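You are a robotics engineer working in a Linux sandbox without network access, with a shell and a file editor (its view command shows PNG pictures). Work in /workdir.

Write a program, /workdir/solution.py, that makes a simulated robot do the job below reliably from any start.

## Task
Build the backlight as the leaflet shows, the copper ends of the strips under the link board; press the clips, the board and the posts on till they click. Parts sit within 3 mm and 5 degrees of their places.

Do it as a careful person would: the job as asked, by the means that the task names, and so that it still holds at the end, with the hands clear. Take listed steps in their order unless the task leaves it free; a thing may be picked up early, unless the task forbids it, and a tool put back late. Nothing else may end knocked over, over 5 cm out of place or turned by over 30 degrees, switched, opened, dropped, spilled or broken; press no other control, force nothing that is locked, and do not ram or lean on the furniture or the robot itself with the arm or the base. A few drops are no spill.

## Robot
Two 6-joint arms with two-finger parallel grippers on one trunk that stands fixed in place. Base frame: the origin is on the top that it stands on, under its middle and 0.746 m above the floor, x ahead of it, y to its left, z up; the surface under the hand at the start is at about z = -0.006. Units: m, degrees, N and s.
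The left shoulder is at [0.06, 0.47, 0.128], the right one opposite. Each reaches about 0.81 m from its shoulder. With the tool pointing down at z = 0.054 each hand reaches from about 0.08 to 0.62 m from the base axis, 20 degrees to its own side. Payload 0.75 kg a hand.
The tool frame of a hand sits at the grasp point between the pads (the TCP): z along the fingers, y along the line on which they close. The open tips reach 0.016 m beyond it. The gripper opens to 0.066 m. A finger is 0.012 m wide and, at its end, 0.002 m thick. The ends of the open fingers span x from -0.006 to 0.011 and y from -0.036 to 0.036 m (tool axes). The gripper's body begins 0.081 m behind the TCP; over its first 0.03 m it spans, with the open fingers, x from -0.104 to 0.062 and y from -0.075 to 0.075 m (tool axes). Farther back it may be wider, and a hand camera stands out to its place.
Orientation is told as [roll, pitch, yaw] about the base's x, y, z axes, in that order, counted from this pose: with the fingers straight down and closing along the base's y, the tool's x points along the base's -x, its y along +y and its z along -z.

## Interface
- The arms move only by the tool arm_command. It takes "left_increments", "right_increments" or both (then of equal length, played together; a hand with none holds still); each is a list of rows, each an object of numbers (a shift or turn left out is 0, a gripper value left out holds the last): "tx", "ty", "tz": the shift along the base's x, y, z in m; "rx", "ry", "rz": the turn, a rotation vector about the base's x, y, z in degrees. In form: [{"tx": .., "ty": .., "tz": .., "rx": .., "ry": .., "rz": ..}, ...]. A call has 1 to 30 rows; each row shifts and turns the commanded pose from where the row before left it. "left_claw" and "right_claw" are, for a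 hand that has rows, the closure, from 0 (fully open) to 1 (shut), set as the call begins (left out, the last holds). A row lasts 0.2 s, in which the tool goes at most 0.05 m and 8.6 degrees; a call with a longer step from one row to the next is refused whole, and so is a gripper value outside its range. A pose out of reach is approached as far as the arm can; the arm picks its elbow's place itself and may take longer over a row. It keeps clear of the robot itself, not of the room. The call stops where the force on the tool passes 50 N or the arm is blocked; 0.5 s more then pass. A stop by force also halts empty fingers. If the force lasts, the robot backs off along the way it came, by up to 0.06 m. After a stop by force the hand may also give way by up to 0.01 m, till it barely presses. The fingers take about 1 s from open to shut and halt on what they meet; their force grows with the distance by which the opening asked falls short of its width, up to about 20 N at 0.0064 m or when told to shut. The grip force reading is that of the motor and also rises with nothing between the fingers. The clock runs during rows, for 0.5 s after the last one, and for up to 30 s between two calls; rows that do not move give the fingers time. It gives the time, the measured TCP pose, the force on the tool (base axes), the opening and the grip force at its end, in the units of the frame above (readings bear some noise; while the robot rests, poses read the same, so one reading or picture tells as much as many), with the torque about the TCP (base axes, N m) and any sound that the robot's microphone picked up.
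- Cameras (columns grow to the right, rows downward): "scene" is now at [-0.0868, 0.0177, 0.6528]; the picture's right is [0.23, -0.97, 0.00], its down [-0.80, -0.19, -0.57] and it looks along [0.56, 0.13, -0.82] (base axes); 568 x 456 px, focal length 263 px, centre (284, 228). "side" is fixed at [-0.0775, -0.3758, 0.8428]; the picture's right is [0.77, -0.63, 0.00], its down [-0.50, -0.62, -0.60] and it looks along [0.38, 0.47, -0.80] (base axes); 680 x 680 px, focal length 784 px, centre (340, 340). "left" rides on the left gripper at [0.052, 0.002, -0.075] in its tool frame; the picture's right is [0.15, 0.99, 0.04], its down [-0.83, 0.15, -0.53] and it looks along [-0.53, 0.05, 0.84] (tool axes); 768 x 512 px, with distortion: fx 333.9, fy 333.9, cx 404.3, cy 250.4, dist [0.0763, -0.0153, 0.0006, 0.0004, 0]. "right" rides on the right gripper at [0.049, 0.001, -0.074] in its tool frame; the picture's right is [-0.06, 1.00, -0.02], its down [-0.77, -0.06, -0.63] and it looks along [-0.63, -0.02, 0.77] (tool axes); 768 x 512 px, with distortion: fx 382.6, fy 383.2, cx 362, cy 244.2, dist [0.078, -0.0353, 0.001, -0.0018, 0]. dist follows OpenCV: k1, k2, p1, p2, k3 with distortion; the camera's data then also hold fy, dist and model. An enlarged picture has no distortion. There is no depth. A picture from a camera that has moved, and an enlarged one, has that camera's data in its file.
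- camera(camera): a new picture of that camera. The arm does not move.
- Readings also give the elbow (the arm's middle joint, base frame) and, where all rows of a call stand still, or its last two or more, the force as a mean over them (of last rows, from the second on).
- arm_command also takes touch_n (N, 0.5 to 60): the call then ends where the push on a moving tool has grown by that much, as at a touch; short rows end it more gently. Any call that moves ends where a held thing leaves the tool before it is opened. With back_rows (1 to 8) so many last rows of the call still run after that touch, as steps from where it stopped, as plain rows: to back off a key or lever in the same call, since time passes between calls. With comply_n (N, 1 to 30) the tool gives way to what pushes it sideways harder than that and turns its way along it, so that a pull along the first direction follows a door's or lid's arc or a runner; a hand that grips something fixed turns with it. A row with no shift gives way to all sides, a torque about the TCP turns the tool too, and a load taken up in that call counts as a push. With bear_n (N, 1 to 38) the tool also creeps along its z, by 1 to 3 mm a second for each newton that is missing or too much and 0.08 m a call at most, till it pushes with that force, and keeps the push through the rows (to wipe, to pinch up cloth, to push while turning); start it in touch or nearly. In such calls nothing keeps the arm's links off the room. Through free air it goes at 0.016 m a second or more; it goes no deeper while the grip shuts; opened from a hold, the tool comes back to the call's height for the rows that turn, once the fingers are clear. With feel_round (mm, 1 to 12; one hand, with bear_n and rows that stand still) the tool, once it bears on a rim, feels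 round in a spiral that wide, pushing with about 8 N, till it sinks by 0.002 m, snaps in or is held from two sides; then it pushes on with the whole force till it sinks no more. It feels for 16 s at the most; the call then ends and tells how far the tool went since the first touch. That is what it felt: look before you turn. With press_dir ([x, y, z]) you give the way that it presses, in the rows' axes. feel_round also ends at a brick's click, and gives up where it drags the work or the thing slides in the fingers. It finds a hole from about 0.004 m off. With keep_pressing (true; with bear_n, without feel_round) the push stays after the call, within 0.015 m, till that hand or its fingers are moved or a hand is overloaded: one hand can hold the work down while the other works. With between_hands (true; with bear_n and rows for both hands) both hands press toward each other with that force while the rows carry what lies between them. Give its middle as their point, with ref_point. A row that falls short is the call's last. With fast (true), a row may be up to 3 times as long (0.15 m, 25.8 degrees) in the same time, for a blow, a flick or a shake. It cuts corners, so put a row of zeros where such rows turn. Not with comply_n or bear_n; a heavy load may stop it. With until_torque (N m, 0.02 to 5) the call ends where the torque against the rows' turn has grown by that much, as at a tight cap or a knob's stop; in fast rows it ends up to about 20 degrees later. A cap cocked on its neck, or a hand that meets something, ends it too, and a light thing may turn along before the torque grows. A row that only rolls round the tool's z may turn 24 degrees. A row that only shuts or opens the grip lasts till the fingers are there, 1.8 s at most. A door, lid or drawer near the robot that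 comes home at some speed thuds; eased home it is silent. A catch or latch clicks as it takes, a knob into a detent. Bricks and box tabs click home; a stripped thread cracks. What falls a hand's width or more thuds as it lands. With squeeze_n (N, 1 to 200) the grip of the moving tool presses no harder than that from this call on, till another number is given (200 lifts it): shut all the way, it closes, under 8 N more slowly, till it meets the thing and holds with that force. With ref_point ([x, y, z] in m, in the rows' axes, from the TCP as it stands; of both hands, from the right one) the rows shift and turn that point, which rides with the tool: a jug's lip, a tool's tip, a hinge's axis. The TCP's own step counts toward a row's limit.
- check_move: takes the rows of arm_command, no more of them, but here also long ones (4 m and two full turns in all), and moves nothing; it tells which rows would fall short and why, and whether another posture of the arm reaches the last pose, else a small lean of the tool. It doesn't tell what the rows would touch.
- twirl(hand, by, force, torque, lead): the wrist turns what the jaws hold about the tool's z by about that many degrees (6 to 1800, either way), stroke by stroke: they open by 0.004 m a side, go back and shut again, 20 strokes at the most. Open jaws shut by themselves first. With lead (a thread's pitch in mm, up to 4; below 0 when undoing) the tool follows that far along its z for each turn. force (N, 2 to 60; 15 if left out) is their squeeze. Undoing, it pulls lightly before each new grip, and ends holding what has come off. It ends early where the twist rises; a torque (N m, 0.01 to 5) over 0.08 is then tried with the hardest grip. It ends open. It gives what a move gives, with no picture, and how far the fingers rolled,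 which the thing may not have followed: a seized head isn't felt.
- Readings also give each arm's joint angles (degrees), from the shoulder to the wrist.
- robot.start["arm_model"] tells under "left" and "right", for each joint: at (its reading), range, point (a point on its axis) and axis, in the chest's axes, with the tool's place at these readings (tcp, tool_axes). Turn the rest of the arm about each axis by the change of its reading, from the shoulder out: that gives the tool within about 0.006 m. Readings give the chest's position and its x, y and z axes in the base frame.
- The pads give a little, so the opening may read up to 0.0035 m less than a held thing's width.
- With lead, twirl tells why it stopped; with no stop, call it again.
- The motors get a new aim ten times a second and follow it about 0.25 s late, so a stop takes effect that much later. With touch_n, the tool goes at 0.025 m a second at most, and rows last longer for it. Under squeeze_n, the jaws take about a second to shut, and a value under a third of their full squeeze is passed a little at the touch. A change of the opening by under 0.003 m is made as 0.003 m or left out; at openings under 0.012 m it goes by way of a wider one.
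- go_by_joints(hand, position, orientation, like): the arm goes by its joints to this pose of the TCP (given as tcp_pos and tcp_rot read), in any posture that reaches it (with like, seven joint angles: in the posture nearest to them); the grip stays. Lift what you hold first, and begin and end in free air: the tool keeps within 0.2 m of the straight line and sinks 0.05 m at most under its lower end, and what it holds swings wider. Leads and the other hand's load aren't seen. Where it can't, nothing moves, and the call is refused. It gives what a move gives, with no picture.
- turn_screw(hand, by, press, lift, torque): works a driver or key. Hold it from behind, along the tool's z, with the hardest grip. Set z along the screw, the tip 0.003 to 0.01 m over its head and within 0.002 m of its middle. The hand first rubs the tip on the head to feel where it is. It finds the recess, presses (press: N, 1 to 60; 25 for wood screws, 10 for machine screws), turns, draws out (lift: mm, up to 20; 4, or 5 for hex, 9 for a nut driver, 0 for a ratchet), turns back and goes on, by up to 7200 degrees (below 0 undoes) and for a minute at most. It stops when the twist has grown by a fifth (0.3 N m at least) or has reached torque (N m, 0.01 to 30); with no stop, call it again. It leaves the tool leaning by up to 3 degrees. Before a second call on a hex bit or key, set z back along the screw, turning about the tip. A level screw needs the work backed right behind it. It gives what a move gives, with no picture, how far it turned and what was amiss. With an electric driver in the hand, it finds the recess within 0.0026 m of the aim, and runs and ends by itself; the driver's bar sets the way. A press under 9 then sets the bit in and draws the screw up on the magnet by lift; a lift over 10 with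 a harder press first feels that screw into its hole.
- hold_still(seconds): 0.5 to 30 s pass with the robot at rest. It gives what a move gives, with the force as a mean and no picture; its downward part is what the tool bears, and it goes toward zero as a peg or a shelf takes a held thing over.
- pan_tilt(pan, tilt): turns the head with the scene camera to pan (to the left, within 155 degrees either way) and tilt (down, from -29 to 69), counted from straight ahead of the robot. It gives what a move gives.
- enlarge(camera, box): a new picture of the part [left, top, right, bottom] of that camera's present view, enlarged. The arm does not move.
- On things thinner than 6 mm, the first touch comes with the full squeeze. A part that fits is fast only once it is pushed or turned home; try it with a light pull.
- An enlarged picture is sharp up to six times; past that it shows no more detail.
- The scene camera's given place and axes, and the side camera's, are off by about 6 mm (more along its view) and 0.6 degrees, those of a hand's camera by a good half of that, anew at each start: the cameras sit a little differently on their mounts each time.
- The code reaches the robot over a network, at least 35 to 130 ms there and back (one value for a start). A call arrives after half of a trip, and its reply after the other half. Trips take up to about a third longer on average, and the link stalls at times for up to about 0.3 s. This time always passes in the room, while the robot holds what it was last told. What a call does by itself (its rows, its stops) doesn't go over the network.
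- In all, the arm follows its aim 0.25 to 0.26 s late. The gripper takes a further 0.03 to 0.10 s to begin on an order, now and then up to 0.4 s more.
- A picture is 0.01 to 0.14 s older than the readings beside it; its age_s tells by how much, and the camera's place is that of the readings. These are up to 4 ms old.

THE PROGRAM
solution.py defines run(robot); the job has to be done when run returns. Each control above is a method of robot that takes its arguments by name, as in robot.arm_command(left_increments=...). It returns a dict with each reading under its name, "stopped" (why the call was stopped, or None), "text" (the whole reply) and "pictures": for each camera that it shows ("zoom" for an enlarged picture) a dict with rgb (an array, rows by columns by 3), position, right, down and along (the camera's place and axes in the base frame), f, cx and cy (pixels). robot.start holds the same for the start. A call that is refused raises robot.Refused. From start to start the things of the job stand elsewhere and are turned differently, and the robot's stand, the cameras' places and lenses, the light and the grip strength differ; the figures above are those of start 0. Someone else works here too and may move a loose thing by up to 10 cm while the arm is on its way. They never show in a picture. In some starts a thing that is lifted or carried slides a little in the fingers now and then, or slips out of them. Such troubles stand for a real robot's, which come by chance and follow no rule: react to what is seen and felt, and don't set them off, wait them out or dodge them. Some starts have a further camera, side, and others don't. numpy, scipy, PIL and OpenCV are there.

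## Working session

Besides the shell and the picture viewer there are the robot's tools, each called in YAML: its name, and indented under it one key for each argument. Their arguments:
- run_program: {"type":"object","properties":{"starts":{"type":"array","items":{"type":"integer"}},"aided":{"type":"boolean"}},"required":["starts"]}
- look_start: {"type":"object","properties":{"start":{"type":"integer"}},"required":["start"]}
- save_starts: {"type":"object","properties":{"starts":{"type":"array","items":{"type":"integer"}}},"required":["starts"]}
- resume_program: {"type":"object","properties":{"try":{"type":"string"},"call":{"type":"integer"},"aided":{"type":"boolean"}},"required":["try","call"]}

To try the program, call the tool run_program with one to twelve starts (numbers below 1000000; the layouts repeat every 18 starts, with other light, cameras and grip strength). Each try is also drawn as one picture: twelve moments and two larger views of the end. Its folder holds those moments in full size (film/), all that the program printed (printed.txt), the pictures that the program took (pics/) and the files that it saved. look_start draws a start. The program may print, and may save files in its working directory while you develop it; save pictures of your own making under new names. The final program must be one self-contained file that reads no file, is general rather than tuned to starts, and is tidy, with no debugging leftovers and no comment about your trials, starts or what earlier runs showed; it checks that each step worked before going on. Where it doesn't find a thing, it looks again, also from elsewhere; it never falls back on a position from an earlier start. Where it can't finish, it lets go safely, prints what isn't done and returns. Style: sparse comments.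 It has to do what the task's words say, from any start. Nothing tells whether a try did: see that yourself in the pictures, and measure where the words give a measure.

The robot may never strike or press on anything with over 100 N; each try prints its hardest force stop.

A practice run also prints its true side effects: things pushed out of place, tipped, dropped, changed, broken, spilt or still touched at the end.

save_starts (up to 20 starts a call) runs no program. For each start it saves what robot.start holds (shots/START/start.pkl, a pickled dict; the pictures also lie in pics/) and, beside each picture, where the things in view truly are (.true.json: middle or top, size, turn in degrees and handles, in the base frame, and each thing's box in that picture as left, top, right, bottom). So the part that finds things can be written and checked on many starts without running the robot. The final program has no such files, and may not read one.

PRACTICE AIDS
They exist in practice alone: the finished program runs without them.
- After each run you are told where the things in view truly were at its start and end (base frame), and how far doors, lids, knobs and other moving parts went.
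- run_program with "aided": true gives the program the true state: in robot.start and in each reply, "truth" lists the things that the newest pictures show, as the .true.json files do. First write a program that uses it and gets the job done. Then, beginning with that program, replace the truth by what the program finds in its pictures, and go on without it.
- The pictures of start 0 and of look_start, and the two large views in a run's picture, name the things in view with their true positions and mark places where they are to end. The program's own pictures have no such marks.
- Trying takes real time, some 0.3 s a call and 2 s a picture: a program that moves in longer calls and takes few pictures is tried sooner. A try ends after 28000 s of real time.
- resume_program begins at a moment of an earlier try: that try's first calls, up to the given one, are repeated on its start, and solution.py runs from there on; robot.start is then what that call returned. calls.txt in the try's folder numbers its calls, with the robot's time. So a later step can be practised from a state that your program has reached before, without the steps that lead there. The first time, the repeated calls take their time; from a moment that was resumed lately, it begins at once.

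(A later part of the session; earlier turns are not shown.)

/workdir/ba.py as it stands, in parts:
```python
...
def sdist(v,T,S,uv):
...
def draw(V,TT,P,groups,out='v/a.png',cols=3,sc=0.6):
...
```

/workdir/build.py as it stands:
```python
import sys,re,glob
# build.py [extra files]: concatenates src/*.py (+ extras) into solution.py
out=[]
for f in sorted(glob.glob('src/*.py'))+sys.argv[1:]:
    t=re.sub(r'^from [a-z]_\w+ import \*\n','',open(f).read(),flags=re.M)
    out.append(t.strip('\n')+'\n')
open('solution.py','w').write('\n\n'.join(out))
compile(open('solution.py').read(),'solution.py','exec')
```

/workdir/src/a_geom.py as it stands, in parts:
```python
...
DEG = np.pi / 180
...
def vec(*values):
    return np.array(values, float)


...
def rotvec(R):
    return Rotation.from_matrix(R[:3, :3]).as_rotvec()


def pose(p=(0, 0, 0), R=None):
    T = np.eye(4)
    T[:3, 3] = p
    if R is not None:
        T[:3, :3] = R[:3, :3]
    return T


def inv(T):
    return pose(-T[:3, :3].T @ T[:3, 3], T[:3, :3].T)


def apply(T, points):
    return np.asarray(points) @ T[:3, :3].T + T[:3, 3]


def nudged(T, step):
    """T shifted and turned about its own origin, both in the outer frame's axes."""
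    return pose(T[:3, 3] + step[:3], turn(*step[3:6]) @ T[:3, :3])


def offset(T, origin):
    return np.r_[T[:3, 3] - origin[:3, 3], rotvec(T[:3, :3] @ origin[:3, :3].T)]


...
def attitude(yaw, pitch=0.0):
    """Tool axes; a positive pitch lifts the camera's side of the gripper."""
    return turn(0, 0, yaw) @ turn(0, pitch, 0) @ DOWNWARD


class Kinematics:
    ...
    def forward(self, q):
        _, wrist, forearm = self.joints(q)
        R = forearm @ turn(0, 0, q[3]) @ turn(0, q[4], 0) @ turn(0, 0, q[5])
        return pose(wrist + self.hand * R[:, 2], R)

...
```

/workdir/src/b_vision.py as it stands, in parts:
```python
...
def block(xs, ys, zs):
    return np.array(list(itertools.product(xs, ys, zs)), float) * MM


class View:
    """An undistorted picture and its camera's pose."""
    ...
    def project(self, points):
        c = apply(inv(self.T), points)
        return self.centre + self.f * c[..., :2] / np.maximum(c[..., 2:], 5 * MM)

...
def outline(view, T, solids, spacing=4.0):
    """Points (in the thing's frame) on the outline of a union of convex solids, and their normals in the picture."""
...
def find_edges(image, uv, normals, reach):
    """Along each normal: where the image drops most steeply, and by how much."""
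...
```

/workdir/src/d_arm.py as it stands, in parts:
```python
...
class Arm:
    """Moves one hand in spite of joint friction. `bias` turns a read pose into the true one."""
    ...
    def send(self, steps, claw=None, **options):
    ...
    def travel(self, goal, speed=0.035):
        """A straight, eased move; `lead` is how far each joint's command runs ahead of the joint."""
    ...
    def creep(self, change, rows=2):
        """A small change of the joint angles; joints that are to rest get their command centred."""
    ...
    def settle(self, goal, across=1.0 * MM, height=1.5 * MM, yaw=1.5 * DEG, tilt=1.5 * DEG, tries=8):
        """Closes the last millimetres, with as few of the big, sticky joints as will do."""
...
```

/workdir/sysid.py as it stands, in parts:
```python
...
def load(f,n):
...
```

run_program:
  starts: [1,2,3,7,12,14]
  aided: true

```text
start 1: the program ran to its end; ended at 193 s after 121 calls; force stops 0; side effects: none; picture: runs/006_start1/film.png
truly, at the start (base frame, m): backlight pan middle [0.292, 0.069, 0.006], turned -96.0 degrees; backlight strip middle [0.334, 0.392, 0.011], turned 175.0 degrees; backlight strip middle [0.333, 0.341, 0.011], turned 179.0 degrees; backlight strip middle [0.363, 0.297, 0.011], turned -178.0 degrees; black strip clip middle [0.178, -0.193, 0.004], turned 51.0 degrees; black strip clip middle [0.201, -0.329, 0.004], turned -77.0 degrees; black strip clip middle [0.257, -0.275, 0.004], turned -58.0 degrees; black strip clip middle [0.181, -0.308, 0.004], turned 140.0 degrees; black strip clip middle [0.273, -0.25, 0.004], turned 166.0 degrees; black strip clip middle [0.158, -0.324, 0.004], turned -113.0 degrees; white diffuser post middle [0.198, -0.244, 0.004],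 turned -77.0 degrees; white diffuser post middle [0.222, -0.184, 0.004], turned -90.0 degrees; white diffuser post middle [0.251, -0.312, 0.004], turned 175.0 degrees; white diffuser post middle [0.281, -0.365, 0.0], turned -64.0 degrees; white diffuser post middle [0.406, -0.33, 0.0], turned -78.0 degrees; green link board middle [0.246, -0.146, 0.001], turned -94.0 degrees
truly, at the end (base frame, m): backlight pan middle [0.292, 0.069, 0.006], turned -96.0 degrees; backlight strip middle [0.334, 0.392, 0.011], turned 175.0 degrees; backlight strip middle [0.333, 0.341, 0.011], turned 179.0 degrees; backlight strip middle [0.363, 0.297, 0.011], turned -178.0 degrees; black strip clip middle [0.178, -0.193, 0.004], turned 51.0 degrees; black strip clip middle [0.201, -0.329, 0.004], turned -77.0 degrees; black strip clip middle [0.257, -0.275, 0.004], turned -58.0 degrees; black strip clip middle [0.181, -0.308, 0.004], turned 140.0 degrees; black strip clip middle [0.273, -0.25, 0.004], turned 166.0 degrees; black strip clip middle [0.158, -0.324, 0.004], turned -113.0 degrees; white diffuser post middle [0.198, -0.244, 0.004], turned -77.0 degrees; white diffuser post middle [0.222, -0.184, 0.004], turned -90.0 degrees; white diffuser post middle [0.251, -0.312, 0.004], turned 175.0 degrees; white diffuser post middle [0.281, -0.365, 0.0], turned -64.0 degrees; white diffuser post middle [0.406, -0.33, 0.0], turned -78.0 degrees; green link board middle [0.246, -0.146, 0.001], turned -94.0 degrees

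start 2: the program ran to its end; ended at 200 s after 133 calls; force stops 0; side effects: none; picture: runs/006_start2/film.png
truly, at the start (base frame, m): backlight pan middle [0.312, 0.112, 0.01], turned 2.0 degrees; backlight strip middle [0.31, 0.503, 0.016], turned 179.0 degrees; backlight strip middle [0.352, 0.433, 0.016], turned 175.0 degrees; backlight strip middle [0.351, 0.387, 0.016], turned 0.0 degrees; black strip clip middle [0.228, -0.198, 0.009], turned 89.0 degrees; black strip clip middle [0.251, -0.158, 0.009], turned 65.0 degrees; black strip clip middle [0.24, -0.051, 0.005], turned 48.0 degrees; black strip clip middle [0.35, -0.101, 0.009], turned 139.0 degrees; black strip clip middle [0.328, -0.138, 0.009], turned -176.0 degrees; black strip clip middle [0.268, -0.112, 0.009], turned 162.0 degrees; white diffuser post middle [0.305, -0.197, 0.008], turned -180.0 degrees; white diffuser post middle [0.386, -0.131, 0.015], turned -7.0 degrees; white diffuser post middle [0.385, -0.195, 0.015], turned 112.0 degrees; white diffuser post middle [0.428, -0.203, 0.008], turned -70.0 degrees; white diffuser post middle [0.455, -0.094, 0.008], turned -62.0 degrees; green link board middle [0.341, -0.243, 0.01], turned -96.0 degrees
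truly, at the end (base frame, m): backlight pan middle [0.312, 0.112, 0.01], turned 2.0 degrees; backlight strip middle [0.31, 0.503, 0.016], turned 179.0 degrees; backlight strip middle [0.352, 0.433, 0.016], turned 175.0 degrees; backlight strip middle [0.351, 0.387, 0.016], turned 0.0 degrees; black strip clip middle [0.228, -0.198, 0.009], turned 89.0 degrees; black strip clip middle [0.251, -0.158, 0.009], turned 65.0 degrees; black strip clip middle [0.24, -0.051, 0.005], turned 48.0 degrees; black strip clip middle [0.35, -0.101, 0.009], turned 139.0 degrees; black strip clip middle [0.328, -0.138, 0.009], turned -176.0 degrees; black strip clip middle [0.268, -0.112, 0.009], turned 162.0 degrees; white diffuser post middle [0.305, -0.197, 0.008], turned -180.0 degrees; white diffuser post middle [0.386, -0.131, 0.015], turned -7.0 degrees; white diffuser post middle [0.385, -0.195, 0.015], turned 112.0 degrees; white diffuser post middle [0.428, -0.203, 0.008], turned -70.0 degrees; white diffuser post middle [0.455, -0.094, 0.008], turned -62.0 degrees; green link board middle [0.341, -0.243, 0.01], turned -96.0 degrees

start 3: the program ran to its end; ended at 186 s after 119 calls; force stops 0; side effects: none; picture: runs/006_start3/film.png
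truly, at the start (base frame, m): backlight pan middle [0.329, 0.098, 0.01], turned -95.0 degrees; backlight strip middle [0.376, 0.408, 0.016], turned -180.0 degrees; backlight strip middle [0.382, 0.366, 0.016], turned 175.0 degrees; backlight strip middle [0.382, 0.331, 0.016], turned 176.0 degrees; black strip clip middle [0.197, -0.186, 0.009], turned -12.0 degrees; black strip clip middle [0.207, -0.108, 0.005], turned 136.0 degrees; black strip clip middle [0.238, -0.192, 0.009], turned -50.0 degrees; black strip clip middle [0.259, -0.104, 0.005], turned 117.0 degrees; black strip clip middle [0.312, -0.123, 0.005], turned 12.0 degrees; black strip clip middle [0.255, -0.277, 0.009], turned -66.0 degrees; white diffuser post middle [0.332, -0.2, 0.015], turned 39.0 degrees; white diffuser post middle [0.226, -0.234, 0.009], turned 169.0 degrees; white diffuser post middle [0.179, -0.271, 0.009], turned 116.0 degrees; white diffuser post middle [0.374, -0.324, 0.009], turned -77.0 degrees; white diffuser post middle [0.485, -0.226, 0.004], turned -116.0 degrees; green link board middle [0.273, -0.322, 0.013], turned 79.0 degrees
truly, at the end (base frame, m): backlight pan middle [0.329, 0.098, 0.01], turned -95.0 degrees; backlight strip middle [0.376, 0.408, 0.016], turned -180.0 degrees; backlight strip middle [0.382, 0.366, 0.016], turned 175.0 degrees; backlight strip middle [0.382, 0.331, 0.016], turned 176.0 degrees; black strip clip middle [0.197, -0.186, 0.009], turned -12.0 degrees; black strip clip middle [0.207, -0.108, 0.005], turned 136.0 degrees; black strip clip middle [0.238, -0.192, 0.009], turned -50.0 degrees; black strip clip middle [0.259, -0.104, 0.005], turned 117.0 degrees; black strip clip middle [0.312, -0.123, 0.005], turned 12.0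 degrees; black strip clip middle [0.255, -0.277, 0.009], turned -66.0 degrees; white diffuser post middle [0.332, -0.2, 0.015], turned 39.0 degrees; white diffuser post middle [0.226, -0.234, 0.009], turned 169.0 degrees; white diffuser post middle [0.179, -0.271, 0.009], turned 116.0 degrees; white diffuser post middle [0.374, -0.324, 0.009], turned -77.0 degrees; white diffuser post middle [0.485, -0.226, 0.004], turned -116.0 degrees; green link board middle [0.273, -0.322, 0.013], turned 79.0 degrees

start 7: the program ran to its end; ended at 185 s after 116 calls; force stops 0; side effects: none; picture: runs/006_start7/film.png
truly, at the start (base frame, m): backlight pan middle [0.311, 0.089, 0.009], turned 176.0 degrees; backlight strip middle [0.332, 0.416, 0.014], turned -11.0 degrees; backlight strip middle [0.342, 0.375, 0.014], turned -10.0 degrees; backlight strip middle [0.314, 0.301, 0.014], turned 173.0 degrees; black strip clip middle [0.355, -0.185, 0.007], turned 138.0 degrees; black strip clip middle [0.264, -0.208, 0.007], turned -49.0 degrees; black strip clip middle [0.294, -0.092, 0.003], turned 29.0 degrees; black strip clip middle [0.26, -0.095, 0.003], turned -65.0 degrees; black strip clip middle [0.361, -0.127, 0.007], turned -41.0 degrees; black strip clip middle [0.319, -0.25, 0.007], turned 52.0 degrees; white diffuser post middle [0.356, -0.24, 0.006], turned -54.0 degrees; white diffuser post middle [0.385, -0.156, 0.014], turned 117.0 degrees; white diffuser post middle [0.265, -0.247, 0.006], turned -158.0 degrees; white diffuser post middle [0.23, -0.297, 0.002], turned -111.0 degrees; white diffuser post middle [0.411, -0.127, 0.006], turned -31.0 degrees; green link board middle [0.421, -0.251, 0.008], turned 115.0 degrees
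truly, at the end (base frame, m): backlight pan middle [0.311, 0.089, 0.009], turned 176.0 degrees; backlight strip middle [0.332, 0.416, 0.014], turned -11.0 degrees; backlight strip middle [0.342, 0.375, 0.014], turned -10.0 degrees; backlight strip middle [0.314, 0.301, 0.014], turned 173.0 degrees; black strip clip middle [0.355, -0.185, 0.007], turned 138.0 degrees; black strip clip middle [0.264, -0.208, 0.007], turned -49.0 degrees; black strip clip middle [0.294, -0.092, 0.003], turned 29.0 degrees; black strip clip middle [0.26, -0.095, 0.003], turned -65.0 degrees; black strip clip middle [0.361, -0.127, 0.007], turned -41.0 degrees; black strip clip middle [0.319, -0.25, 0.007], turned 52.0 degrees; white diffuser post middle [0.356, -0.24, 0.006], turned -54.0 degrees; white diffuser post middle [0.385, -0.156, 0.014], turned 117.0 degrees; white diffuser post middle [0.265, -0.247, 0.006], turned -158.0 degrees; white diffuser post middle [0.23, -0.297, 0.002], turned -111.0 degrees; white diffuser post middle [0.411, -0.127, 0.006], turned -31.0 degrees; green link board middle [0.421, -0.251, 0.008], turned 115.0 degrees

start 12: the program ran to its end; ended at 192 s after 133 calls; force stops 0; side effects: none; picture: runs/006_start12/film.png
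truly, at the start (base frame, m): backlight pan middle [0.355, 0.043, 0.005], turned -86.0 degrees; backlight strip middle [0.333, 0.37, 0.009], turned -179.0 degrees; backlight strip middle [0.343, 0.313, 0.009], turned 179.0 degrees; backlight strip middle [0.312, 0.272, 0.009], turned -176.0 degrees; black strip clip middle [0.36, -0.201, 0.003], turned 58.0 degrees; black strip clip middle [0.312, -0.203, 0.003], turned 48.0 degrees; black strip clip middle [0.43, -0.334, 0.003], turned -109.0 degrees; black strip clip middle [0.338, -0.295, 0.003], turned -29.0 degrees; black strip clip middle [0.411, -0.307, 0.003], turned 154.0 degrees; black strip clip middle [0.36, -0.381, 0.003], turned 123.0 degrees; white diffuser post middle [0.344, -0.342, 0.003], turned 147.0 degrees; white diffuser post middle [0.425, -0.395, 0.003], turned -57.0 degrees; white diffuser post middle [0.429, -0.272, 0.01], turned -50.0 degrees; white diffuser post middle [0.393, -0.225, 0.003], turned -151.0 degrees; white diffuser post middle [0.516, -0.166, -0.001], turned -34.0 degrees; green link board middle [0.48, -0.297, 0.007], turned -171.0 degrees
truly, at the end (base frame, m): backlight pan middle [0.355, 0.043, 0.005], turned -86.0 degrees; backlight strip middle [0.333, 0.37, 0.009], turned -179.0 degrees; backlight strip middle [0.343, 0.313, 0.009], turned 179.0 degrees; backlight strip middle [0.312, 0.272, 0.009], turned -176.0 degrees; black strip clip middle [0.36, -0.201, 0.003], turned 58.0 degrees; black strip clip middle [0.312, -0.203, 0.003], turned 48.0 degrees; black strip clip middle [0.43, -0.334, 0.003], turned -109.0 degrees; black strip clip middle [0.338, -0.295, 0.003], turned -29.0 degrees; black strip clip middle [0.411, -0.307, 0.003], turned 154.0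 degrees; black strip clip middle [0.36, -0.381, 0.003], turned 123.0 degrees; white diffuser post middle [0.344, -0.342, 0.003], turned 147.0 degrees; white diffuser post middle [0.425, -0.395, 0.003], turned -57.0 degrees; white diffuser post middle [0.429, -0.272, 0.01], turned -50.0 degrees; white diffuser post middle [0.393, -0.225, 0.003], turned -151.0 degrees; white diffuser post middle [0.516, -0.166, -0.001], turned -34.0 degrees; green link board middle [0.48, -0.297, 0.007], turned -171.0 degrees

start 14: the program ran to its end; ended at 175 s after 115 calls; force stops 0; side effects: none; picture: runs/006_start14/film.png
truly, at the start (base frame, m): backlight pan middle [0.295, 0.094, 0.006], turned -6.0 degrees; backlight strip middle [0.361, 0.408, 0.01], turned 178.0 degrees; backlight strip middle [0.348, 0.375, 0.01], turned 177.0 degrees; backlight strip middle [0.354, 0.321, 0.01], turned 171.0 degrees; black strip clip middle [0.265, -0.128, 0.004], turned -73.0 degrees; black strip clip middle [0.236, -0.183, 0.004], turned 96.0 degrees; black strip clip middle [0.235, -0.232, 0.004], turned -60.0 degrees; black strip clip middle [0.311, -0.225, 0.004], turned -154.0 degrees; black strip clip middle [0.209, -0.268, 0.004], turned 169.0 degrees; black strip clip middle [0.291, -0.247, 0.004], turned -13.0 degrees; white diffuser post middle [0.312, -0.146, 0.003], turned -178.0 degrees; white diffuser post middle [0.273, -0.185, 0.003], turned -107.0 degrees; white diffuser post middle [0.252, -0.102, -0.001], turned -102.0 degrees; white diffuser post middle [0.359, -0.332, -0.001], turned -102.0 degrees; white diffuser post middle [0.311, -0.323, -0.001], turned -70.0 degrees; green link board middle [0.322, -0.275, 0.008], turned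 100.0 degrees
truly, at the end (base frame, m): backlight pan middle [0.295, 0.094, 0.006], turned -6.0 degrees; backlight strip middle [0.361, 0.408, 0.01], turned 178.0 degrees; backlight strip middle [0.348, 0.375, 0.01], turned 177.0 degrees; backlight strip middle [0.354, 0.321, 0.01], turned 171.0 degrees; black strip clip middle [0.265, -0.128, 0.004], turned -73.0 degrees; black strip clip middle [0.236, -0.183, 0.004], turned 96.0 degrees; black strip clip middle [0.235, -0.232, 0.004], turned -60.0 degrees; black strip clip middle [0.311, -0.225, 0.004], turned -154.0 degrees; black strip clip middle [0.209, -0.268, 0.004], turned 169.0 degrees; black strip clip middle [0.291, -0.247, 0.004], turned -13.0 degrees; white diffuser post middle [0.312, -0.146, 0.003], turned -178.0 degrees; white diffuser post middle [0.273, -0.185, 0.003], turned -107.0 degrees; white diffuser post middle [0.252, -0.102, -0.001], turned -102.0 degrees; white diffuser post middle [0.359, -0.332, -0.001], turned -102.0 degrees; white diffuser post middle [0.311, -0.323, -0.001], turned -70.0 degrees; green link board middle [0.322, -0.275, 0.008], turned 100.0 degrees
```

```bash
cd /workdir
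for s in 1 2 3 7 12 14; do grep -E "^[ABC]" runs/006_start$s/printed.txt | tr -d ' ' | tr '\n' ' '; echo; done; head -32 runs/006_start2/printed.txt
```

```text
A2 B3 C8 A1 B4 C3 A3 B8 C2 A1 B3 C8 
A4 B4 C8 A3 B6 C4 A1 B7 C8 A2 B5 C8 
A2 B8 C8 A1 B1 C1 A3 B3 C3 A2 B4 C8 
A2 B3 C2 A1 B1 C6 A1 B3 C8 A2 B8 C3 
A3 B8 C5 A1 B8 C5 A3 B3 C4 A2 B8 C7 
A1 B8 C3 A1 B2 C8 A0 B5 C1 A1 B8 C2 
   settle 6 [-1.6  3.7 -2.5] [-1.  -3.  -0.3]
   settle 3 [ 1.7 -0.5  0.9] [-0.1 -0.4  0.5]
   settle 3 [-1.9  1.   0.9] [0.2 0.6 0.1]
   settle 4 [ 0.3 -0.7  1.6] [-0.2  0.1 -0.2]
A 4
   settle 4 [-1.6 -2.  -1.4] [-0.2 -0.   0.4]
   settle 4 [0.5 0.6 1.2] [ 0.4 -0.8 -0.1]
   settle 4 [0.4 0.1 1.3] [ 0.2 -0.8 -0.1]
   settle 4 [-0.8  0.1 -1.4] [ 0.4 -0.3 -0. ]
B 4
   settle 4 [ 0.2 -0.2 -4.6] [ 0.2 -0.6 -0.1]
   settle 4 [-0.7  0.8 -2.4] [ 0.4 -0.4 -0.1]
   settle 4 [ 1.  -0.6  1.9] [-0.4 -1.1  0.2]
   settle 4 [ 0.  -0.1  1.6] [-0.1 -0.8 -0.1]
   settle 3 [-0.5  0.7  0.4] [ 0.2 -0.6  0.1]
   settle 3 [ 0.9 -0.9  0.6] [-0.2 -1.  -0. ]
   settle 3 [ 0.7 -0.9  0.6] [-0.2 -0.9 -0. ]
   settle 3 [-0.7  1.1  0.3] [ 0.3 -0.5 -0. ]
C 8
   settle 6 [ 0.3  1.4 -6.1] [-3.2  0.1  0.1]
   settle 4 [-0.6  0.7 -1.5] [ 0.2 -0.  -0.1]
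   settle 3 [1.1 0.6 0.9] [-0.  -0.6 -0.2]
A 3
   settle 4 [ 1.3 -2.4  1.9] [-0.4 -0.2  0.1]
   settle 3 [ 0.2  0.8 -0.4] [ 0.9  0.3 -0.2]
   settle 4 [ 0.3 -0.8 -2. ] [0.4 0.2 0.1]
   settle 4 [-0.5  0.6  1.5] [ 0.4  0.1 -0. ]
   settle 3 [ 0.6  1.  -0.1] [ 0.7  0.1 -0. ]
   settle 3 [-0.4 -0.4  0.2] [0.2 0.4 0.1]
B 6
   settle 4 [ 0.1 -0.  -3.8] [0.2 0.4 0.1]
   settle 4 [1.  0.6 2.5] [-0.4 -0.2 -0.1]
```

```bash
cd /workdir; cat > exp/e5.py <<'E'
import pickle
def run(robot):
    L=Arm(robot,'left')
    H=[]
    G=pose([.3,.1,.07],attitude(-1.))
    L.travel(G); L.settle(G); 
    L.creep(np.zeros(6));L.creep(np.zeros(6));L.creep(np.zeros(6))
    rng=np.random.default_rng(0)
    qc=L.q+L.lead
    def go(dq,rows,still,tag,**kw):
        nonlocal qc
        st=offset(L.kin.forward(qc+dq),L.kin.forward(qc)); qc=qc+dq
        r=L.send([st/rows]*rows+[np.zeros(6)]*still,**kw)
        H.append((tag,qc,L.q,L.force,r['t']))
    for tag,(amp,rows,still) in enumerate([(0.01,1,3),(0.05,1,3),(0.3,1,3),(0.3,4,3)]):
        for k in range(12): go(np.eye(6)[5]*amp*DEG*(-1)**k,rows,still,tag)
    for tag,(amp,n) in enumerate([(0.04,16),(0.15,6)]):
        for sg in (1,-1,1):
            for k in range(n): go(vec(0,0,0,1,1,1)*amp*DEG*sg,1,3,10+tag)
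    pickle.dump(H,open('sysid.pkl','wb'))
    print(' '*2500)
E
python3 build.py exp/e5.py
```

```text
(no output)
```

run_program:
  starts: [2]
  aided: true

```text
start 2: the program ran to its end; ended at 172 s after 120 calls; force stops 0; side effects: none; picture: runs/007_start2/film.png
truly, at the start (base frame, m): backlight pan middle [0.312, 0.112, 0.01], turned 2.0 degrees; backlight strip middle [0.31, 0.503, 0.016], turned 179.0 degrees; backlight strip middle [0.352, 0.433, 0.016], turned 175.0 degrees; backlight strip middle [0.351, 0.387, 0.016], turned 0.0 degrees; black strip clip middle [0.228, -0.198, 0.009], turned 89.0 degrees; black strip clip middle [0.251, -0.158, 0.009], turned 65.0 degrees; black strip clip middle [0.24, -0.051, 0.005], turned 48.0 degrees; black strip clip middle [0.35, -0.101, 0.009], turned 139.0 degrees; black strip clip middle [0.328, -0.138, 0.009], turned -176.0 degrees; black strip clip middle [0.268, -0.112, 0.009], turned 162.0 degrees; white diffuser post middle [0.305, -0.197, 0.008], turned -180.0 degrees; white diffuser post middle [0.386, -0.131, 0.015], turned -7.0 degrees; white diffuser post middle [0.385, -0.195, 0.015], turned 112.0 degrees; white diffuser post middle [0.428, -0.203, 0.008], turned -70.0 degrees; white diffuser post middle [0.455, -0.094, 0.008], turned -62.0 degrees; green link board middle [0.341, -0.243, 0.01], turned -96.0 degrees
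truly, at the end (base frame, m): backlight pan middle [0.312, 0.112, 0.01], turned 2.0 degrees; backlight strip middle [0.31, 0.503, 0.016], turned 179.0 degrees; backlight strip middle [0.352, 0.433, 0.016], turned 175.0 degrees; backlight strip middle [0.351, 0.387, 0.016], turned 0.0 degrees; black strip clip middle [0.228, -0.198, 0.009], turned 89.0 degrees; black strip clip middle [0.251, -0.158, 0.009], turned 65.0 degrees; black strip clip middle [0.24, -0.051, 0.005], turned 48.0 degrees; black strip clip middle [0.35, -0.101, 0.009], turned 139.0 degrees; black strip clip middle [0.328, -0.138, 0.009], turned -176.0 degrees; black strip clip middle [0.268, -0.112, 0.009], turned 162.0 degrees; white diffuser post middle [0.305, -0.197, 0.008], turned -180.0 degrees; white diffuser post middle [0.386, -0.131, 0.015], turned -7.0 degrees; white diffuser post middle [0.385, -0.195, 0.015], turned 112.0 degrees; white diffuser post middle [0.428, -0.203, 0.008], turned -70.0 degrees; white diffuser post middle [0.455, -0.094, 0.008], turned -62.0 degrees; green link board middle [0.341, -0.243, 0.01], turned -96.0 degrees
```

```bash
cd /workdir; python3 -c "
import pickle,numpy as np
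H=pickle.load(open('runs/007_start2/sysid.pkl','rb'))
q0=H[0][2];c0=H[0][1]
f=lambda v:' '.join('%d'%round(x) for x in v)
for tag in sorted({h[0] for h in H}):
    h=[x for x in H if x[0]==tag]
    q=(np.array([x[2] for x in h])-q0)*5730;c=(np.array([x[1] for x in h])-c0)*5730
    print('tag',tag,'dt',np.diff([x[4] for x in h]).mean().round(2),'sd q012',q[:,:3].std(0).round(1),'F sd',np.std([x[3] for x in h],0).round(2))
    if tag>9: print(' c ',f(c[:,4]))
    for j in (3,4,5): print(' q%d'%j,f(q[:,j]))
    if tag<9: print(' Fy',f([x[3][1]*10 for x in h]),' Fz',f([x[3][2]*10 for x in h]))
"
```

```text
tag 0 dt 1.37 sd q012 [0.4 1.7 2.8] F sd [1.15 1.62 0.56]
 q3 0 0 0 0 0 0 0 0 0 0 0 0
 q4 0 0 0 -8 -8 -8 -8 2 2 13 13 13
 q5 0 0 0 0 0 0 0 0 0 1 1 1
 Fy 36 33 39 -5 2 0 12 17 16 46 34 28  Fz -3 -5 2 8 8 -2 7 -5 -8 -7 -1 -5
tag 1 dt 1.36 sd q012 [0.5 0.5 0.7] F sd [0.62 0.57 0.66]
 q3 0 0 0 0 0 0 0 0 0 0 0 0
 q4 1 1 1 1 1 1 1 1 1 1 1 1
 q5 0 0 0 0 0 0 0 -1 -1 -1 -1 -1
 Fy 23 19 17 19 27 17 25 34 28 32 28 31  Fz -4 8 4 4 8 -6 10 -4 -8 -5 -10 -3
tag 2 dt 1.36 sd q012 [0.5 0.9 1. ] F sd [0.73 0.86 0.66]
 q3 0 0 0 0 0 0 0 0 0 0 0 0
 q4 1 1 1 1 -9 -9 -9 -17 -17 -17 -18 -18
 q5 9 9 9 9 10 10 10 9 9 9 10 10
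 Fy -2 20 10 8 13 3 11 6 13 29 15 -3  Fz -3 -14 -4 -7 -1 6 4 10 1 4 4 9
tag 3 dt 1.96 sd q012 [0.5 1.8 3. ] F sd [0.99 1.44 0.63]
 q3 0 0 0 0 0 0 0 0 0 0 0 0
 q4 -18 -29 -30 -30 -30 -27 -27 -27 -29 -29 -19 -19
 q5 10 10 9 9 9 9 9 9 10 10 9 9
 Fy 1 20 18 1 -3 -18 -16 13 13 7 29 25  Fz 8 5 -3 8 -3 6 10 -3 2 12 -10 3
tag 10 dt 1.37 sd q012 [1.7 1.7 5.3] F sd [0.98 1.63 0.62]
 c  4 8 12 16 20 24 28 32 36 40 44 48 52 56 60 64 60 56 52 48 44 40 36 32 28 24 20 16 12 8 4 0 4 8 12 16 20 24 28 32 36 40 44 48 52 56 60 64
 q3 0 11 11 11 11 11 11 11 11 11 11 11 11 22 22 22 22 22 22 22 22 22 22 22 22 22 22 22 22 22 22 22 22 22 22 22 22 22 22 32 33 33 33 33 43 43 43 43
 q4 -19 -10 -10 -10 -10 -10 15 15 15 15 15 25 25 74 61 61 61 61 52 52 52 47 47 47 47 47 47 48 50 50 50 50 46 35 23 10 10 10 10 23 23 21 21 21 22 22 22 22
 q5 9 4 4 4 4 4 19 19 19 19 19 40 40 43 44 44 44 44 45 45 45 44 44 44 44 44 44 25 5 5 5 5 1 1 1 4 4 4 4 -2 8 8 8 8 13 13 13 23
tag 11 dt 1.36 sd q012 [8.3 2.6 7.3] F sd [1.33 1.85 0.54]
 c  79 94 109 124 139 154 139 124 109 94 79 64 79 94 109 124 139 154
 q3 65 66 67 90 90 144 145 144 144 78 78 78 78 89 89 90 90 145
 q4 63 61 59 125 125 113 125 116 116 80 80 69 69 88 88 122 134 147
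 q5 16 77 104 119 119 119 120 114 113 106 106 96 96 89 89 101 100 116
```

```bash
cd /workdir; cat > exp/e5.py <<'E'
import pickle
def run(robot):
    L=Arm(robot,'left')
    H=[]
    G=pose([.3,.1,.07],attitude(-1.))
    L.travel(G); L.settle(G); 
    L.creep(np.zeros(6));L.creep(np.zeros(6));L.creep(np.zeros(6))
    qc=L.q+L.lead
    def go(dqs,still,tag,**kw):
        nonlocal qc
        st=[]
        for dq in dqs:
            st.append(offset(L.kin.forward(qc+dq),L.kin.forward(qc))); qc=qc+dq
        r=L.send(st+[np.zeros(6)]*still,**kw)
        H.append((tag,qc,L.q,L.force,r['t']))
    for tag,(kick,still) in enumerate([(vec(0,.55,0,0,0,0),2),(vec(.25,.5,.4,0,0,0),0),(vec(0,0,0,0,0,2),2),(vec(0,0,0,1,1,1.5),2),(vec(0,0,0,0,0,0),0)]):
        for sg in (1,-1,1,-1):
            for k in range(8): go([vec(0,0,0,1,1,1)*0.1*DEG*sg-kick*DEG,kick*DEG][:2 if kick.any() else 1],still,10+tag)
    pickle.dump(H,open('sysid.pkl','wb'))
    print(' '*2500)
E
python3 build.py exp/e5.py; cat > sysid6.py <<'E'
import pickle,numpy as np,sys
H=pickle.load(open(sys.argv[1]+'/sysid.pkl','rb'))
q0=H[0][2];c0=H[0][1]
f=lambda v:' '.join('%d'%round(x) for x in v)
for tag in sorted({h[0] for h in H}):
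    h=[x for x in H if x[0]==tag]
    q=(np.array([x[2] for x in h])-q0)*5730;c=(np.array([x[1] for x in h])-c0)*5730
    print('tag',tag,'dt',np.diff([x[4] for x in h]).mean().round(2),'sd q012',q[:,:3].std(0).round(1),'F sd',np.std([x[3] for x in h],0).round(2))
    if tag==10: print(' c ',f(c[:,4]))
    for j in (3,4,5): print(' q%d'%j,f(q[:,j]))
E
```

```text
(no output)
```

run_program:
  starts: [2]
  aided: true

```text
start 2: the program ran to its end; ended at 196 s after 166 calls; force stops 0; side effects: none; picture: runs/008_start2/film.png
truly, at the start (base frame, m): backlight pan middle [0.312, 0.112, 0.01], turned 2.0 degrees; backlight strip middle [0.31, 0.503, 0.016], turned 179.0 degrees; backlight strip middle [0.352, 0.433, 0.016], turned 175.0 degrees; backlight strip middle [0.351, 0.387, 0.016], turned 0.0 degrees; black strip clip middle [0.228, -0.198, 0.009], turned 89.0 degrees; black strip clip middle [0.251, -0.158, 0.009], turned 65.0 degrees; black strip clip middle [0.24, -0.051, 0.005], turned 48.0 degrees; black strip clip middle [0.35, -0.101, 0.009], turned 139.0 degrees; black strip clip middle [0.328, -0.138, 0.009], turned -176.0 degrees; black strip clip middle [0.268, -0.112, 0.009], turned 162.0 degrees; white diffuser post middle [0.305, -0.197, 0.008], turned -180.0 degrees; white diffuser post middle [0.386, -0.131, 0.015], turned -7.0 degrees; white diffuser post middle [0.385, -0.195, 0.015], turned 112.0 degrees; white diffuser post middle [0.428, -0.203, 0.008], turned -70.0 degrees; white diffuser post middle [0.455, -0.094, 0.008], turned -62.0 degrees; green link board middle [0.341, -0.243, 0.01], turned -96.0 degrees
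truly, at the end (base frame, m): backlight pan middle [0.312, 0.112, 0.01], turned 2.0 degrees; backlight strip middle [0.31, 0.503, 0.016], turned 179.0 degrees; backlight strip middle [0.352, 0.433, 0.016], turned 175.0 degrees; backlight strip middle [0.351, 0.387, 0.016], turned 0.0 degrees; black strip clip middle [0.228, -0.198, 0.009], turned 89.0 degrees; black strip clip middle [0.251, -0.158, 0.009], turned 65.0 degrees; black strip clip middle [0.24, -0.051, 0.005], turned 48.0 degrees; black strip clip middle [0.35, -0.101, 0.009], turned 139.0 degrees; black strip clip middle [0.328, -0.138, 0.009], turned -176.0 degrees; black strip clip middle [0.268, -0.112, 0.009], turned 162.0 degrees; white diffuser post middle [0.305, -0.197, 0.008], turned -180.0 degrees; white diffuser post middle [0.386, -0.131, 0.015], turned -7.0 degrees; white diffuser post middle [0.385, -0.195, 0.015], turned 112.0 degrees; white diffuser post middle [0.428, -0.203, 0.008], turned -70.0 degrees; white diffuser post middle [0.455, -0.094, 0.008], turned -62.0 degrees; green link board middle [0.341, -0.243, 0.01], turned -96.0 degrees
```

```bash
cd /workdir; python3 sysid6.py runs/008_start2
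```

```text
tag 10 dt 1.37 sd q012 [ 1.7  3.2 12.6] F sd [1.22 1.73 0.6 ]
 c  0 10 20 30 40 50 60 70 60 50 40 30 20 10 0 -10 0 10 20 30 40 50 60 70 60 50 40 30 20 10 0 -10
 q3 0 0 11 11 22 22 33 55 55 34 23 11 11 11 11 11 11 -11 0 11 11 12 44 44 44 45 34 22 11 0 -11 -11
 q4 0 14 43 21 42 41 73 59 37 58 49 25 -1 -2 -36 -24 -24 2 18 36 46 37 29 50 28 46 46 4 -3 5 -27 -38
 q5 0 0 -6 -8 0 10 24 57 58 58 52 34 13 14 -5 -15 -15 -17 -12 7 16 26 32 52 49 51 34 26 9 7 -16 -19
tag 11 dt 0.97 sd q012 [ 2.   2.2 13.4] F sd [1.29 1.79 0.58]
 q3 -22 0 11 33 22 33 23 66 56 44 22 22 11 0 -11 -22 -22 -11 0 11 34 23 34 56 33 23 12 1 1 -11 -22 -22
 q4 -35 17 20 0 12 35 42 37 54 56 30 -1 -15 -5 -2 -25 -12 6 -19 -15 32 43 45 77 35 81 45 35 37 30 -18 2
 q5 -17 -13 -18 1 26 23 69 61 64 38 40 14 11 16 -6 -12 -13 -9 -16 1 32 37 31 39 32 40 42 37 32 42 16 -4
tag 12 dt 1.36 sd q012 [5.7 1.9 9.9] F sd [1.02 1.75 0.6 ]
 q3 0 -22 0 11 22 33 44 55 23 33 33 -11 0 0 -22 -22 -11 0 11 22 22 33 44 45 44 1 1 11 11 11 -43 -43
 q4 0 19 32 49 41 49 77 68 71 48 27 32 33 5 6 -25 -14 18 15 40 38 49 47 61 27 27 51 51 46 21 -3 -31
 q5 -55 -14 -43 -15 -11 -5 6 30 33 2 3 0 -25 -81 -32 -92 -46 -41 -26 -23 0 4 9 49 12 50 13 4 -35 -46 -12 -39
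tag 13 dt 1.37 sd q012 [ 3.9  2.5 16. ] F sd [1.18 1.78 0.5 ]
 q3 -11 -43 -43 -21 -21 -10 33 12 12 -10 -10 -10 -11 -43 -54 -22 -54 0 11 22 33 1 45 44 13 11 23 12 -10 -11 -22 -43
 q4 2 5 -2 3 24 33 13 43 31 30 8 8 2 15 -15 -25 -10 -8 25 23 22 61 53 32 56 20 -14 8 29 -3 -31 -62
 q5 -48 -26 19 49 14 27 14 71 38 55 15 6 -14 -13 -29 -38 -49 -37 -23 -6 -10 21 33 44 69 17 24 0 -3 -25 -32 -54
tag 14 dt 0.77 sd q012 [2.  2.6 4.2] F sd [1.45 1.66 0.51]
 q3 -33 -33 0 1 1 2 2 57 45 45 45 34 34 33 -32 -32 -32 1 1 1 1 1 34 46 35 35 13 13 1 1 1 -10
 q4 2 1 14 11 23 23 23 49 19 20 20 -14 -14 -12 -11 -11 -11 -10 -1 10 5 5 10 73 62 62 27 28 -4 -4 -4 -19
 q5 -49 -48 -36 33 43 62 62 63 67 67 67 39 39 20 28 26 25 16 13 24 22 42 40 44 47 47 51 51 45 45 45 28
```

```bash
cd /workdir
python3 -c "
import pickle,cv2,numpy as np
rows=[]
for s in (1,7,12):
    D=pickle.load(open(f'runs/006_start{s}/log.pkl','rb'))['log']
    g=lambda t,c,i:cv2.resize([e for e in D if e['tag']==t and e['cam']==c][i]['pic']['rgb'],(540,400))
    rows.append(np.hstack([g('all','scene',0),g('finger','left',1),g('board','right',0)]))
cv2.imwrite('v/a.png',np.vstack(rows)[...,::-1])
"
```

```text
(no output)
```

View /workdir/v/a.png

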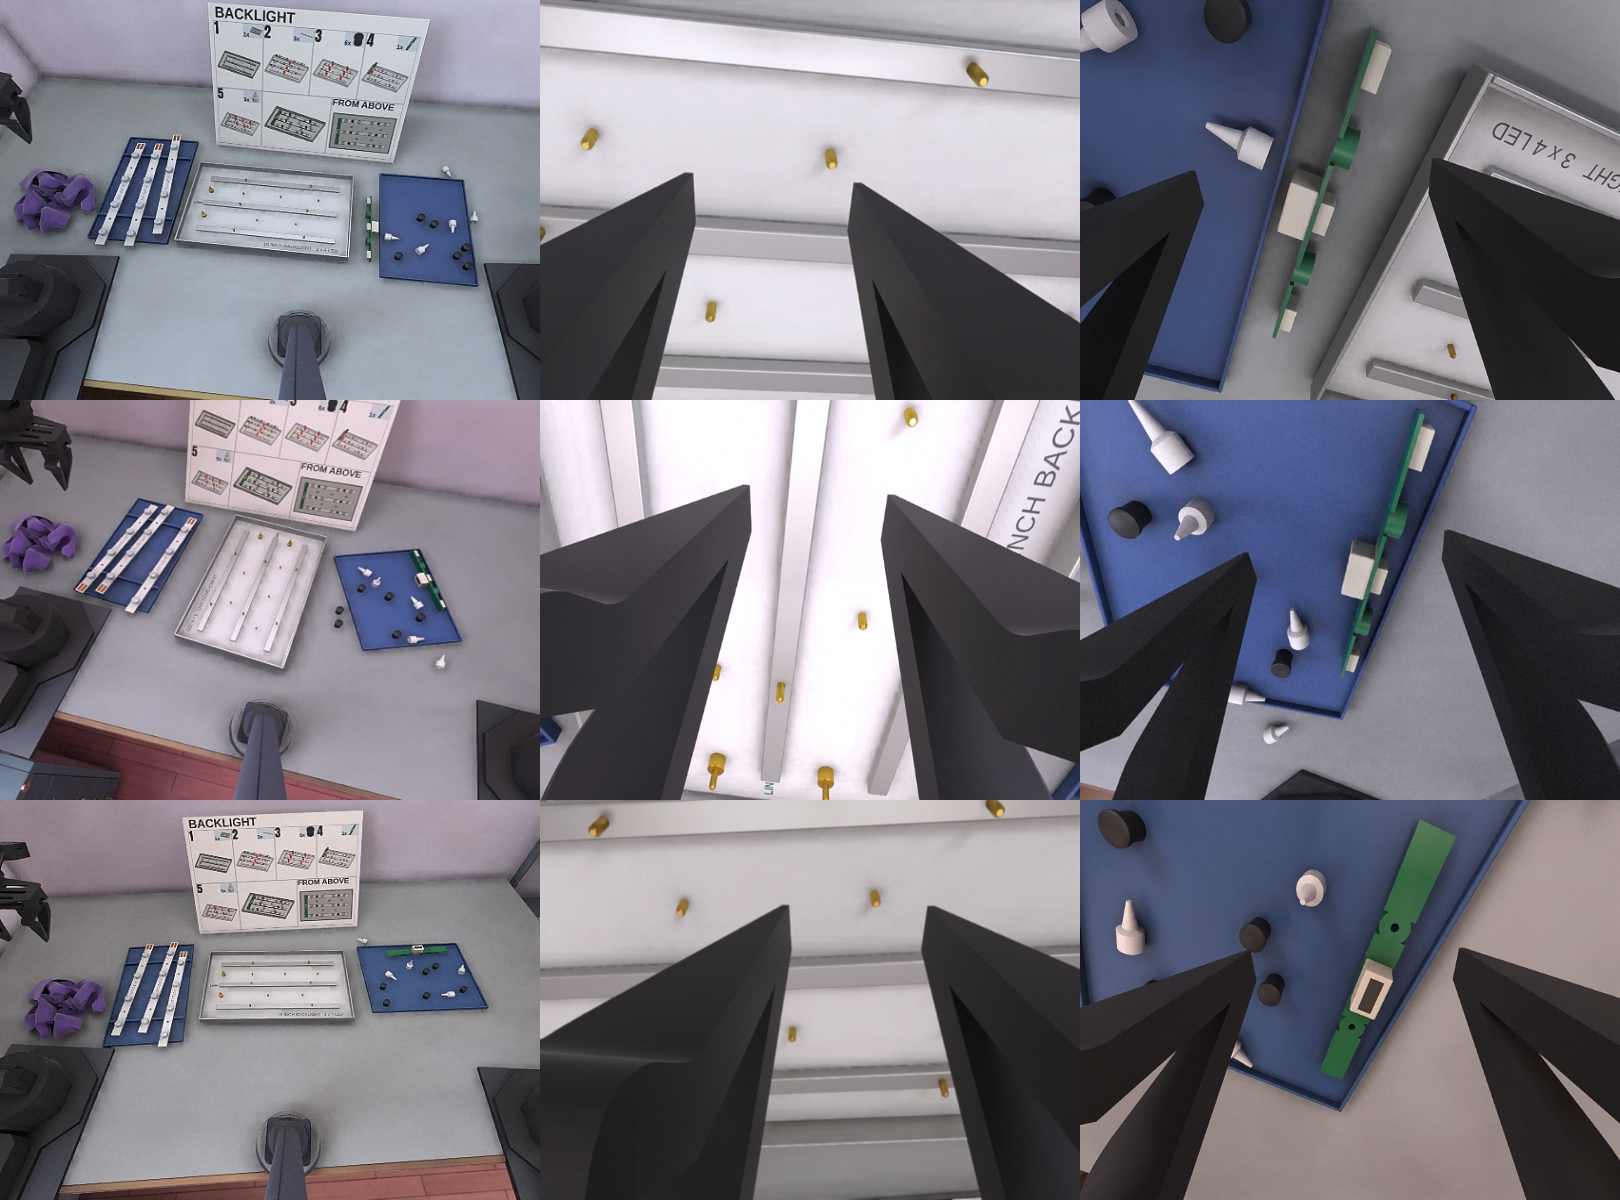

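```bash
cd /workdir; cat > fingermodel.py <<'E'
from ba import *
V=[];W=[];names=[]
for s in (1,2,3,7,12,14):
    D=pickle.load(open(f'runs/006_start{s}/log.pkl','rb'))['log']
    for c in ('left','right'):
        E=[e for e in D if e['tag']=='finger' and e['cam']==c]
        vs=[View(e['pic']) for e in E]
        for v,e in zip(vs,E): v.T=inv(e['read'])@v.T; v.dark=-np.log(np.minimum(v.light,110)+20); del v.yellow
        V.append(vs);W.append([e['w']*1e3 for e in E]);names.append((s,c))
print(W[:3])
P=dict(xa=-6,xb=6,t=1.5,ka=0,kb=4,ki=0,ko=8,y0=0,zd=0)
def sol(p,w):
    return [np.vstack([block([p['xb']],s*(w/2+p['y0']+vec(0,p['t'])),[16]),block([p['xa']],s*(w/2+p['y0']+vec(0,p['t'])),[16+p['zd']]),block([p['xa']-p['ka'],p['xb']+p['kb']],s*(w/2+p['y0']+vec(p['ki'],p['t']+p['ko'])),[-9])]) for s in(1,-1)]
TT=[np.eye(4)]*len(V);keys=list(P);N=len(keys)
for reach in (40,40,30,20,12,8,5,4,3,3,3):
    A=np.zeros((N+6*len(V),)*2);g=np.zeros(len(A));rs=[]
    for i,(vs,ws,T) in enumerate(zip(V,W,TT)):
      for v,w in zip(vs,ws):
        X,n=outline(v,T,sol(P,w),3); k=X[:,2]>-0.0085; X,n=X[k],n[k]; uv=v.project(apply(T,X))
        d,k=find_edges(v.dark,uv,n,reach); o=(uv+n*d[:,None])[k>0.15]
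        r=sdist(v,T,sol(P,w),o);rs.append(np.median(abs(r)))
        J=np.zeros((len(r),len(A)))
        for j,k in enumerate(keys): J[:,j]=(sdist(v,T,sol({**P,k:P[k]+.01},w),o)-r)/.01
        for j in range(6): J[:,N+6*i+j]=(sdist(v,nudged(T,np.eye(6)[j]*1e-5),sol(P,w),o)-r)/1e-5
        wt=1/(1+(r/(.25*reach))**2)/reach**2; A+=J.T@(J*wt[:,None]); g+=J.T@(r*wt)
    pr=np.r_[np.ones(N)*.1,np.tile([1/.003**2]*3+[1/(.35*DEG)**2]*3,len(V))]; pr[N-2:N]=100
    x0=np.r_[np.zeros(N-2),P['y0'],P['zd'],np.concatenate([offset(T,np.eye(4)) for T in TT])]
    x=-np.linalg.solve(A+np.diag(pr),g+pr*x0)
    for j,k in enumerate(keys): P[k]+=x[j]
    TT=[nudged(T,x[N+6*i:N+6*i+6]) for i,T in enumerate(TT)]
print(np.array(rs),{k:round(float(v),2) for k,v in P.items()})
for nm,T,vs in zip(names,TT,V): print(nm,T[:3,3]*1e3,rotvec(T)/DEG,'cam',vs[0].T[:3,3]*1e3,vs[0].T[:3,2],round(vs[0].f/1.97))
pickle.dump(dict(zip(names,TT)),open('v/fing.pkl','wb'))
draw([V[0][0],V[3][1],V[8][2]],[TT[0],TT[3],TT[8]],P,[(lambda p:sol(p,W[0][0]),0,0),(lambda p:sol(p,W[3][1]),0,0),(lambda p:sol(p,W[8][2]),0,0)],sc=0.7)
E
python3 fingermodel.py
```

```text
[[66.0, 29.9, 15.0, 66.0], [66.0, 29.9, 15.0, 66.0], [66.0, 29.9, 15.0, 66.0]]
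[0.26 0.7  0.31 0.67 0.4  0.64 0.62 1.84 0.48 0.81 0.85 0.87 0.25 0.63 0.93 0.76 0.17 0.39 0.42 1.28 1.75 0.26 0.75 0.26 0.48 1.31 1.28 1.32 0.27 1.28 0.36 0.47 0.22 1.26 0.46 0.25 1.36 0.61 0.5
 0.24 0.18 0.22 0.22 0.34 0.79 0.13 0.28 0.94] {'xa': -1.95, 'xb': 7.98, 't': 1.54, 'ka': 9.02, 'kb': 4.93, 'ki': 2.52, 'ko': 11.24, 'y0': 0.04, 'zd': -0.0}
(1, 'left') [ 0.43  0.56 -4.47] [-0.1  -0.08  0.25] cam [ 55.4   -0.16 -72.8 ] [-0.52  0.07  0.85] 371
(1, 'right') [ 2.09 -3.08 -3.64] [-0.06  0.2   0.13] cam [ 51.01   5.21 -74.31] [-0.53 -0.03  0.85] 366
(2, 'left') [-1.2   1.8  -4.11] [-0.33  0.02 -0.38] cam [ 47.56  -2.6  -69.07] [-0.63  0.04  0.77] 315
(2, 'right') [0.48 4.36 3.2 ] [ 0.04  0.02 -0.13] cam [ 49.87  -0.29 -73.5 ] [-0.57  0.    0.82] 340
(3, 'left') [-2.18  0.7   1.03] [-0.28  0.1  -0.65] cam [ 52.58  -3.43 -69.59] [-0.61  0.04  0.79] 348
(3, 'right') [ 2.44 -1.19 -5.55] [ 0.19 -0.13  0.15] cam [ 53.99   3.71 -73.85] [-0.58 -0.    0.82] 346
(7, 'left') [-0.59  5.01  2.31] [ 0.03 -0.09 -0.01] cam [ 47.05   3.04 -71.96] [-0.62 -0.03  0.78] 318
(7, 'right') [-4.68  1.11 -0.28] [ 0.08  0.14 -0.49] cam [ 49.55   7.08 -71.03] [-0.62 -0.04  0.78] 308
(12, 'left') [-0.13  2.57  1.7 ] [-0.09 -0.09  0.38] cam [ 50.53  -4.33 -69.14] [-0.63 -0.    0.78] 316
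(12, 'right') [-0.64  2.82 -3.24] [-0.11 -0.07  0.21] cam [ 46.88   3.07 -73.45] [-0.58 -0.04  0.81] 314
(14, 'left') [ 2.7   3.72 -5.87] [ 0.1  -0.15  0.13] cam [ 52.15  -3.89 -72.16] [-0.56 -0.02  0.83] 330
(14, 'right') [1.33 2.93 2.7 ] [-0.25  0.18 -0.3 ] cam [ 52.8    8.01 -73.2 ] [-0.59 -0.03  0.8 ] 307
```

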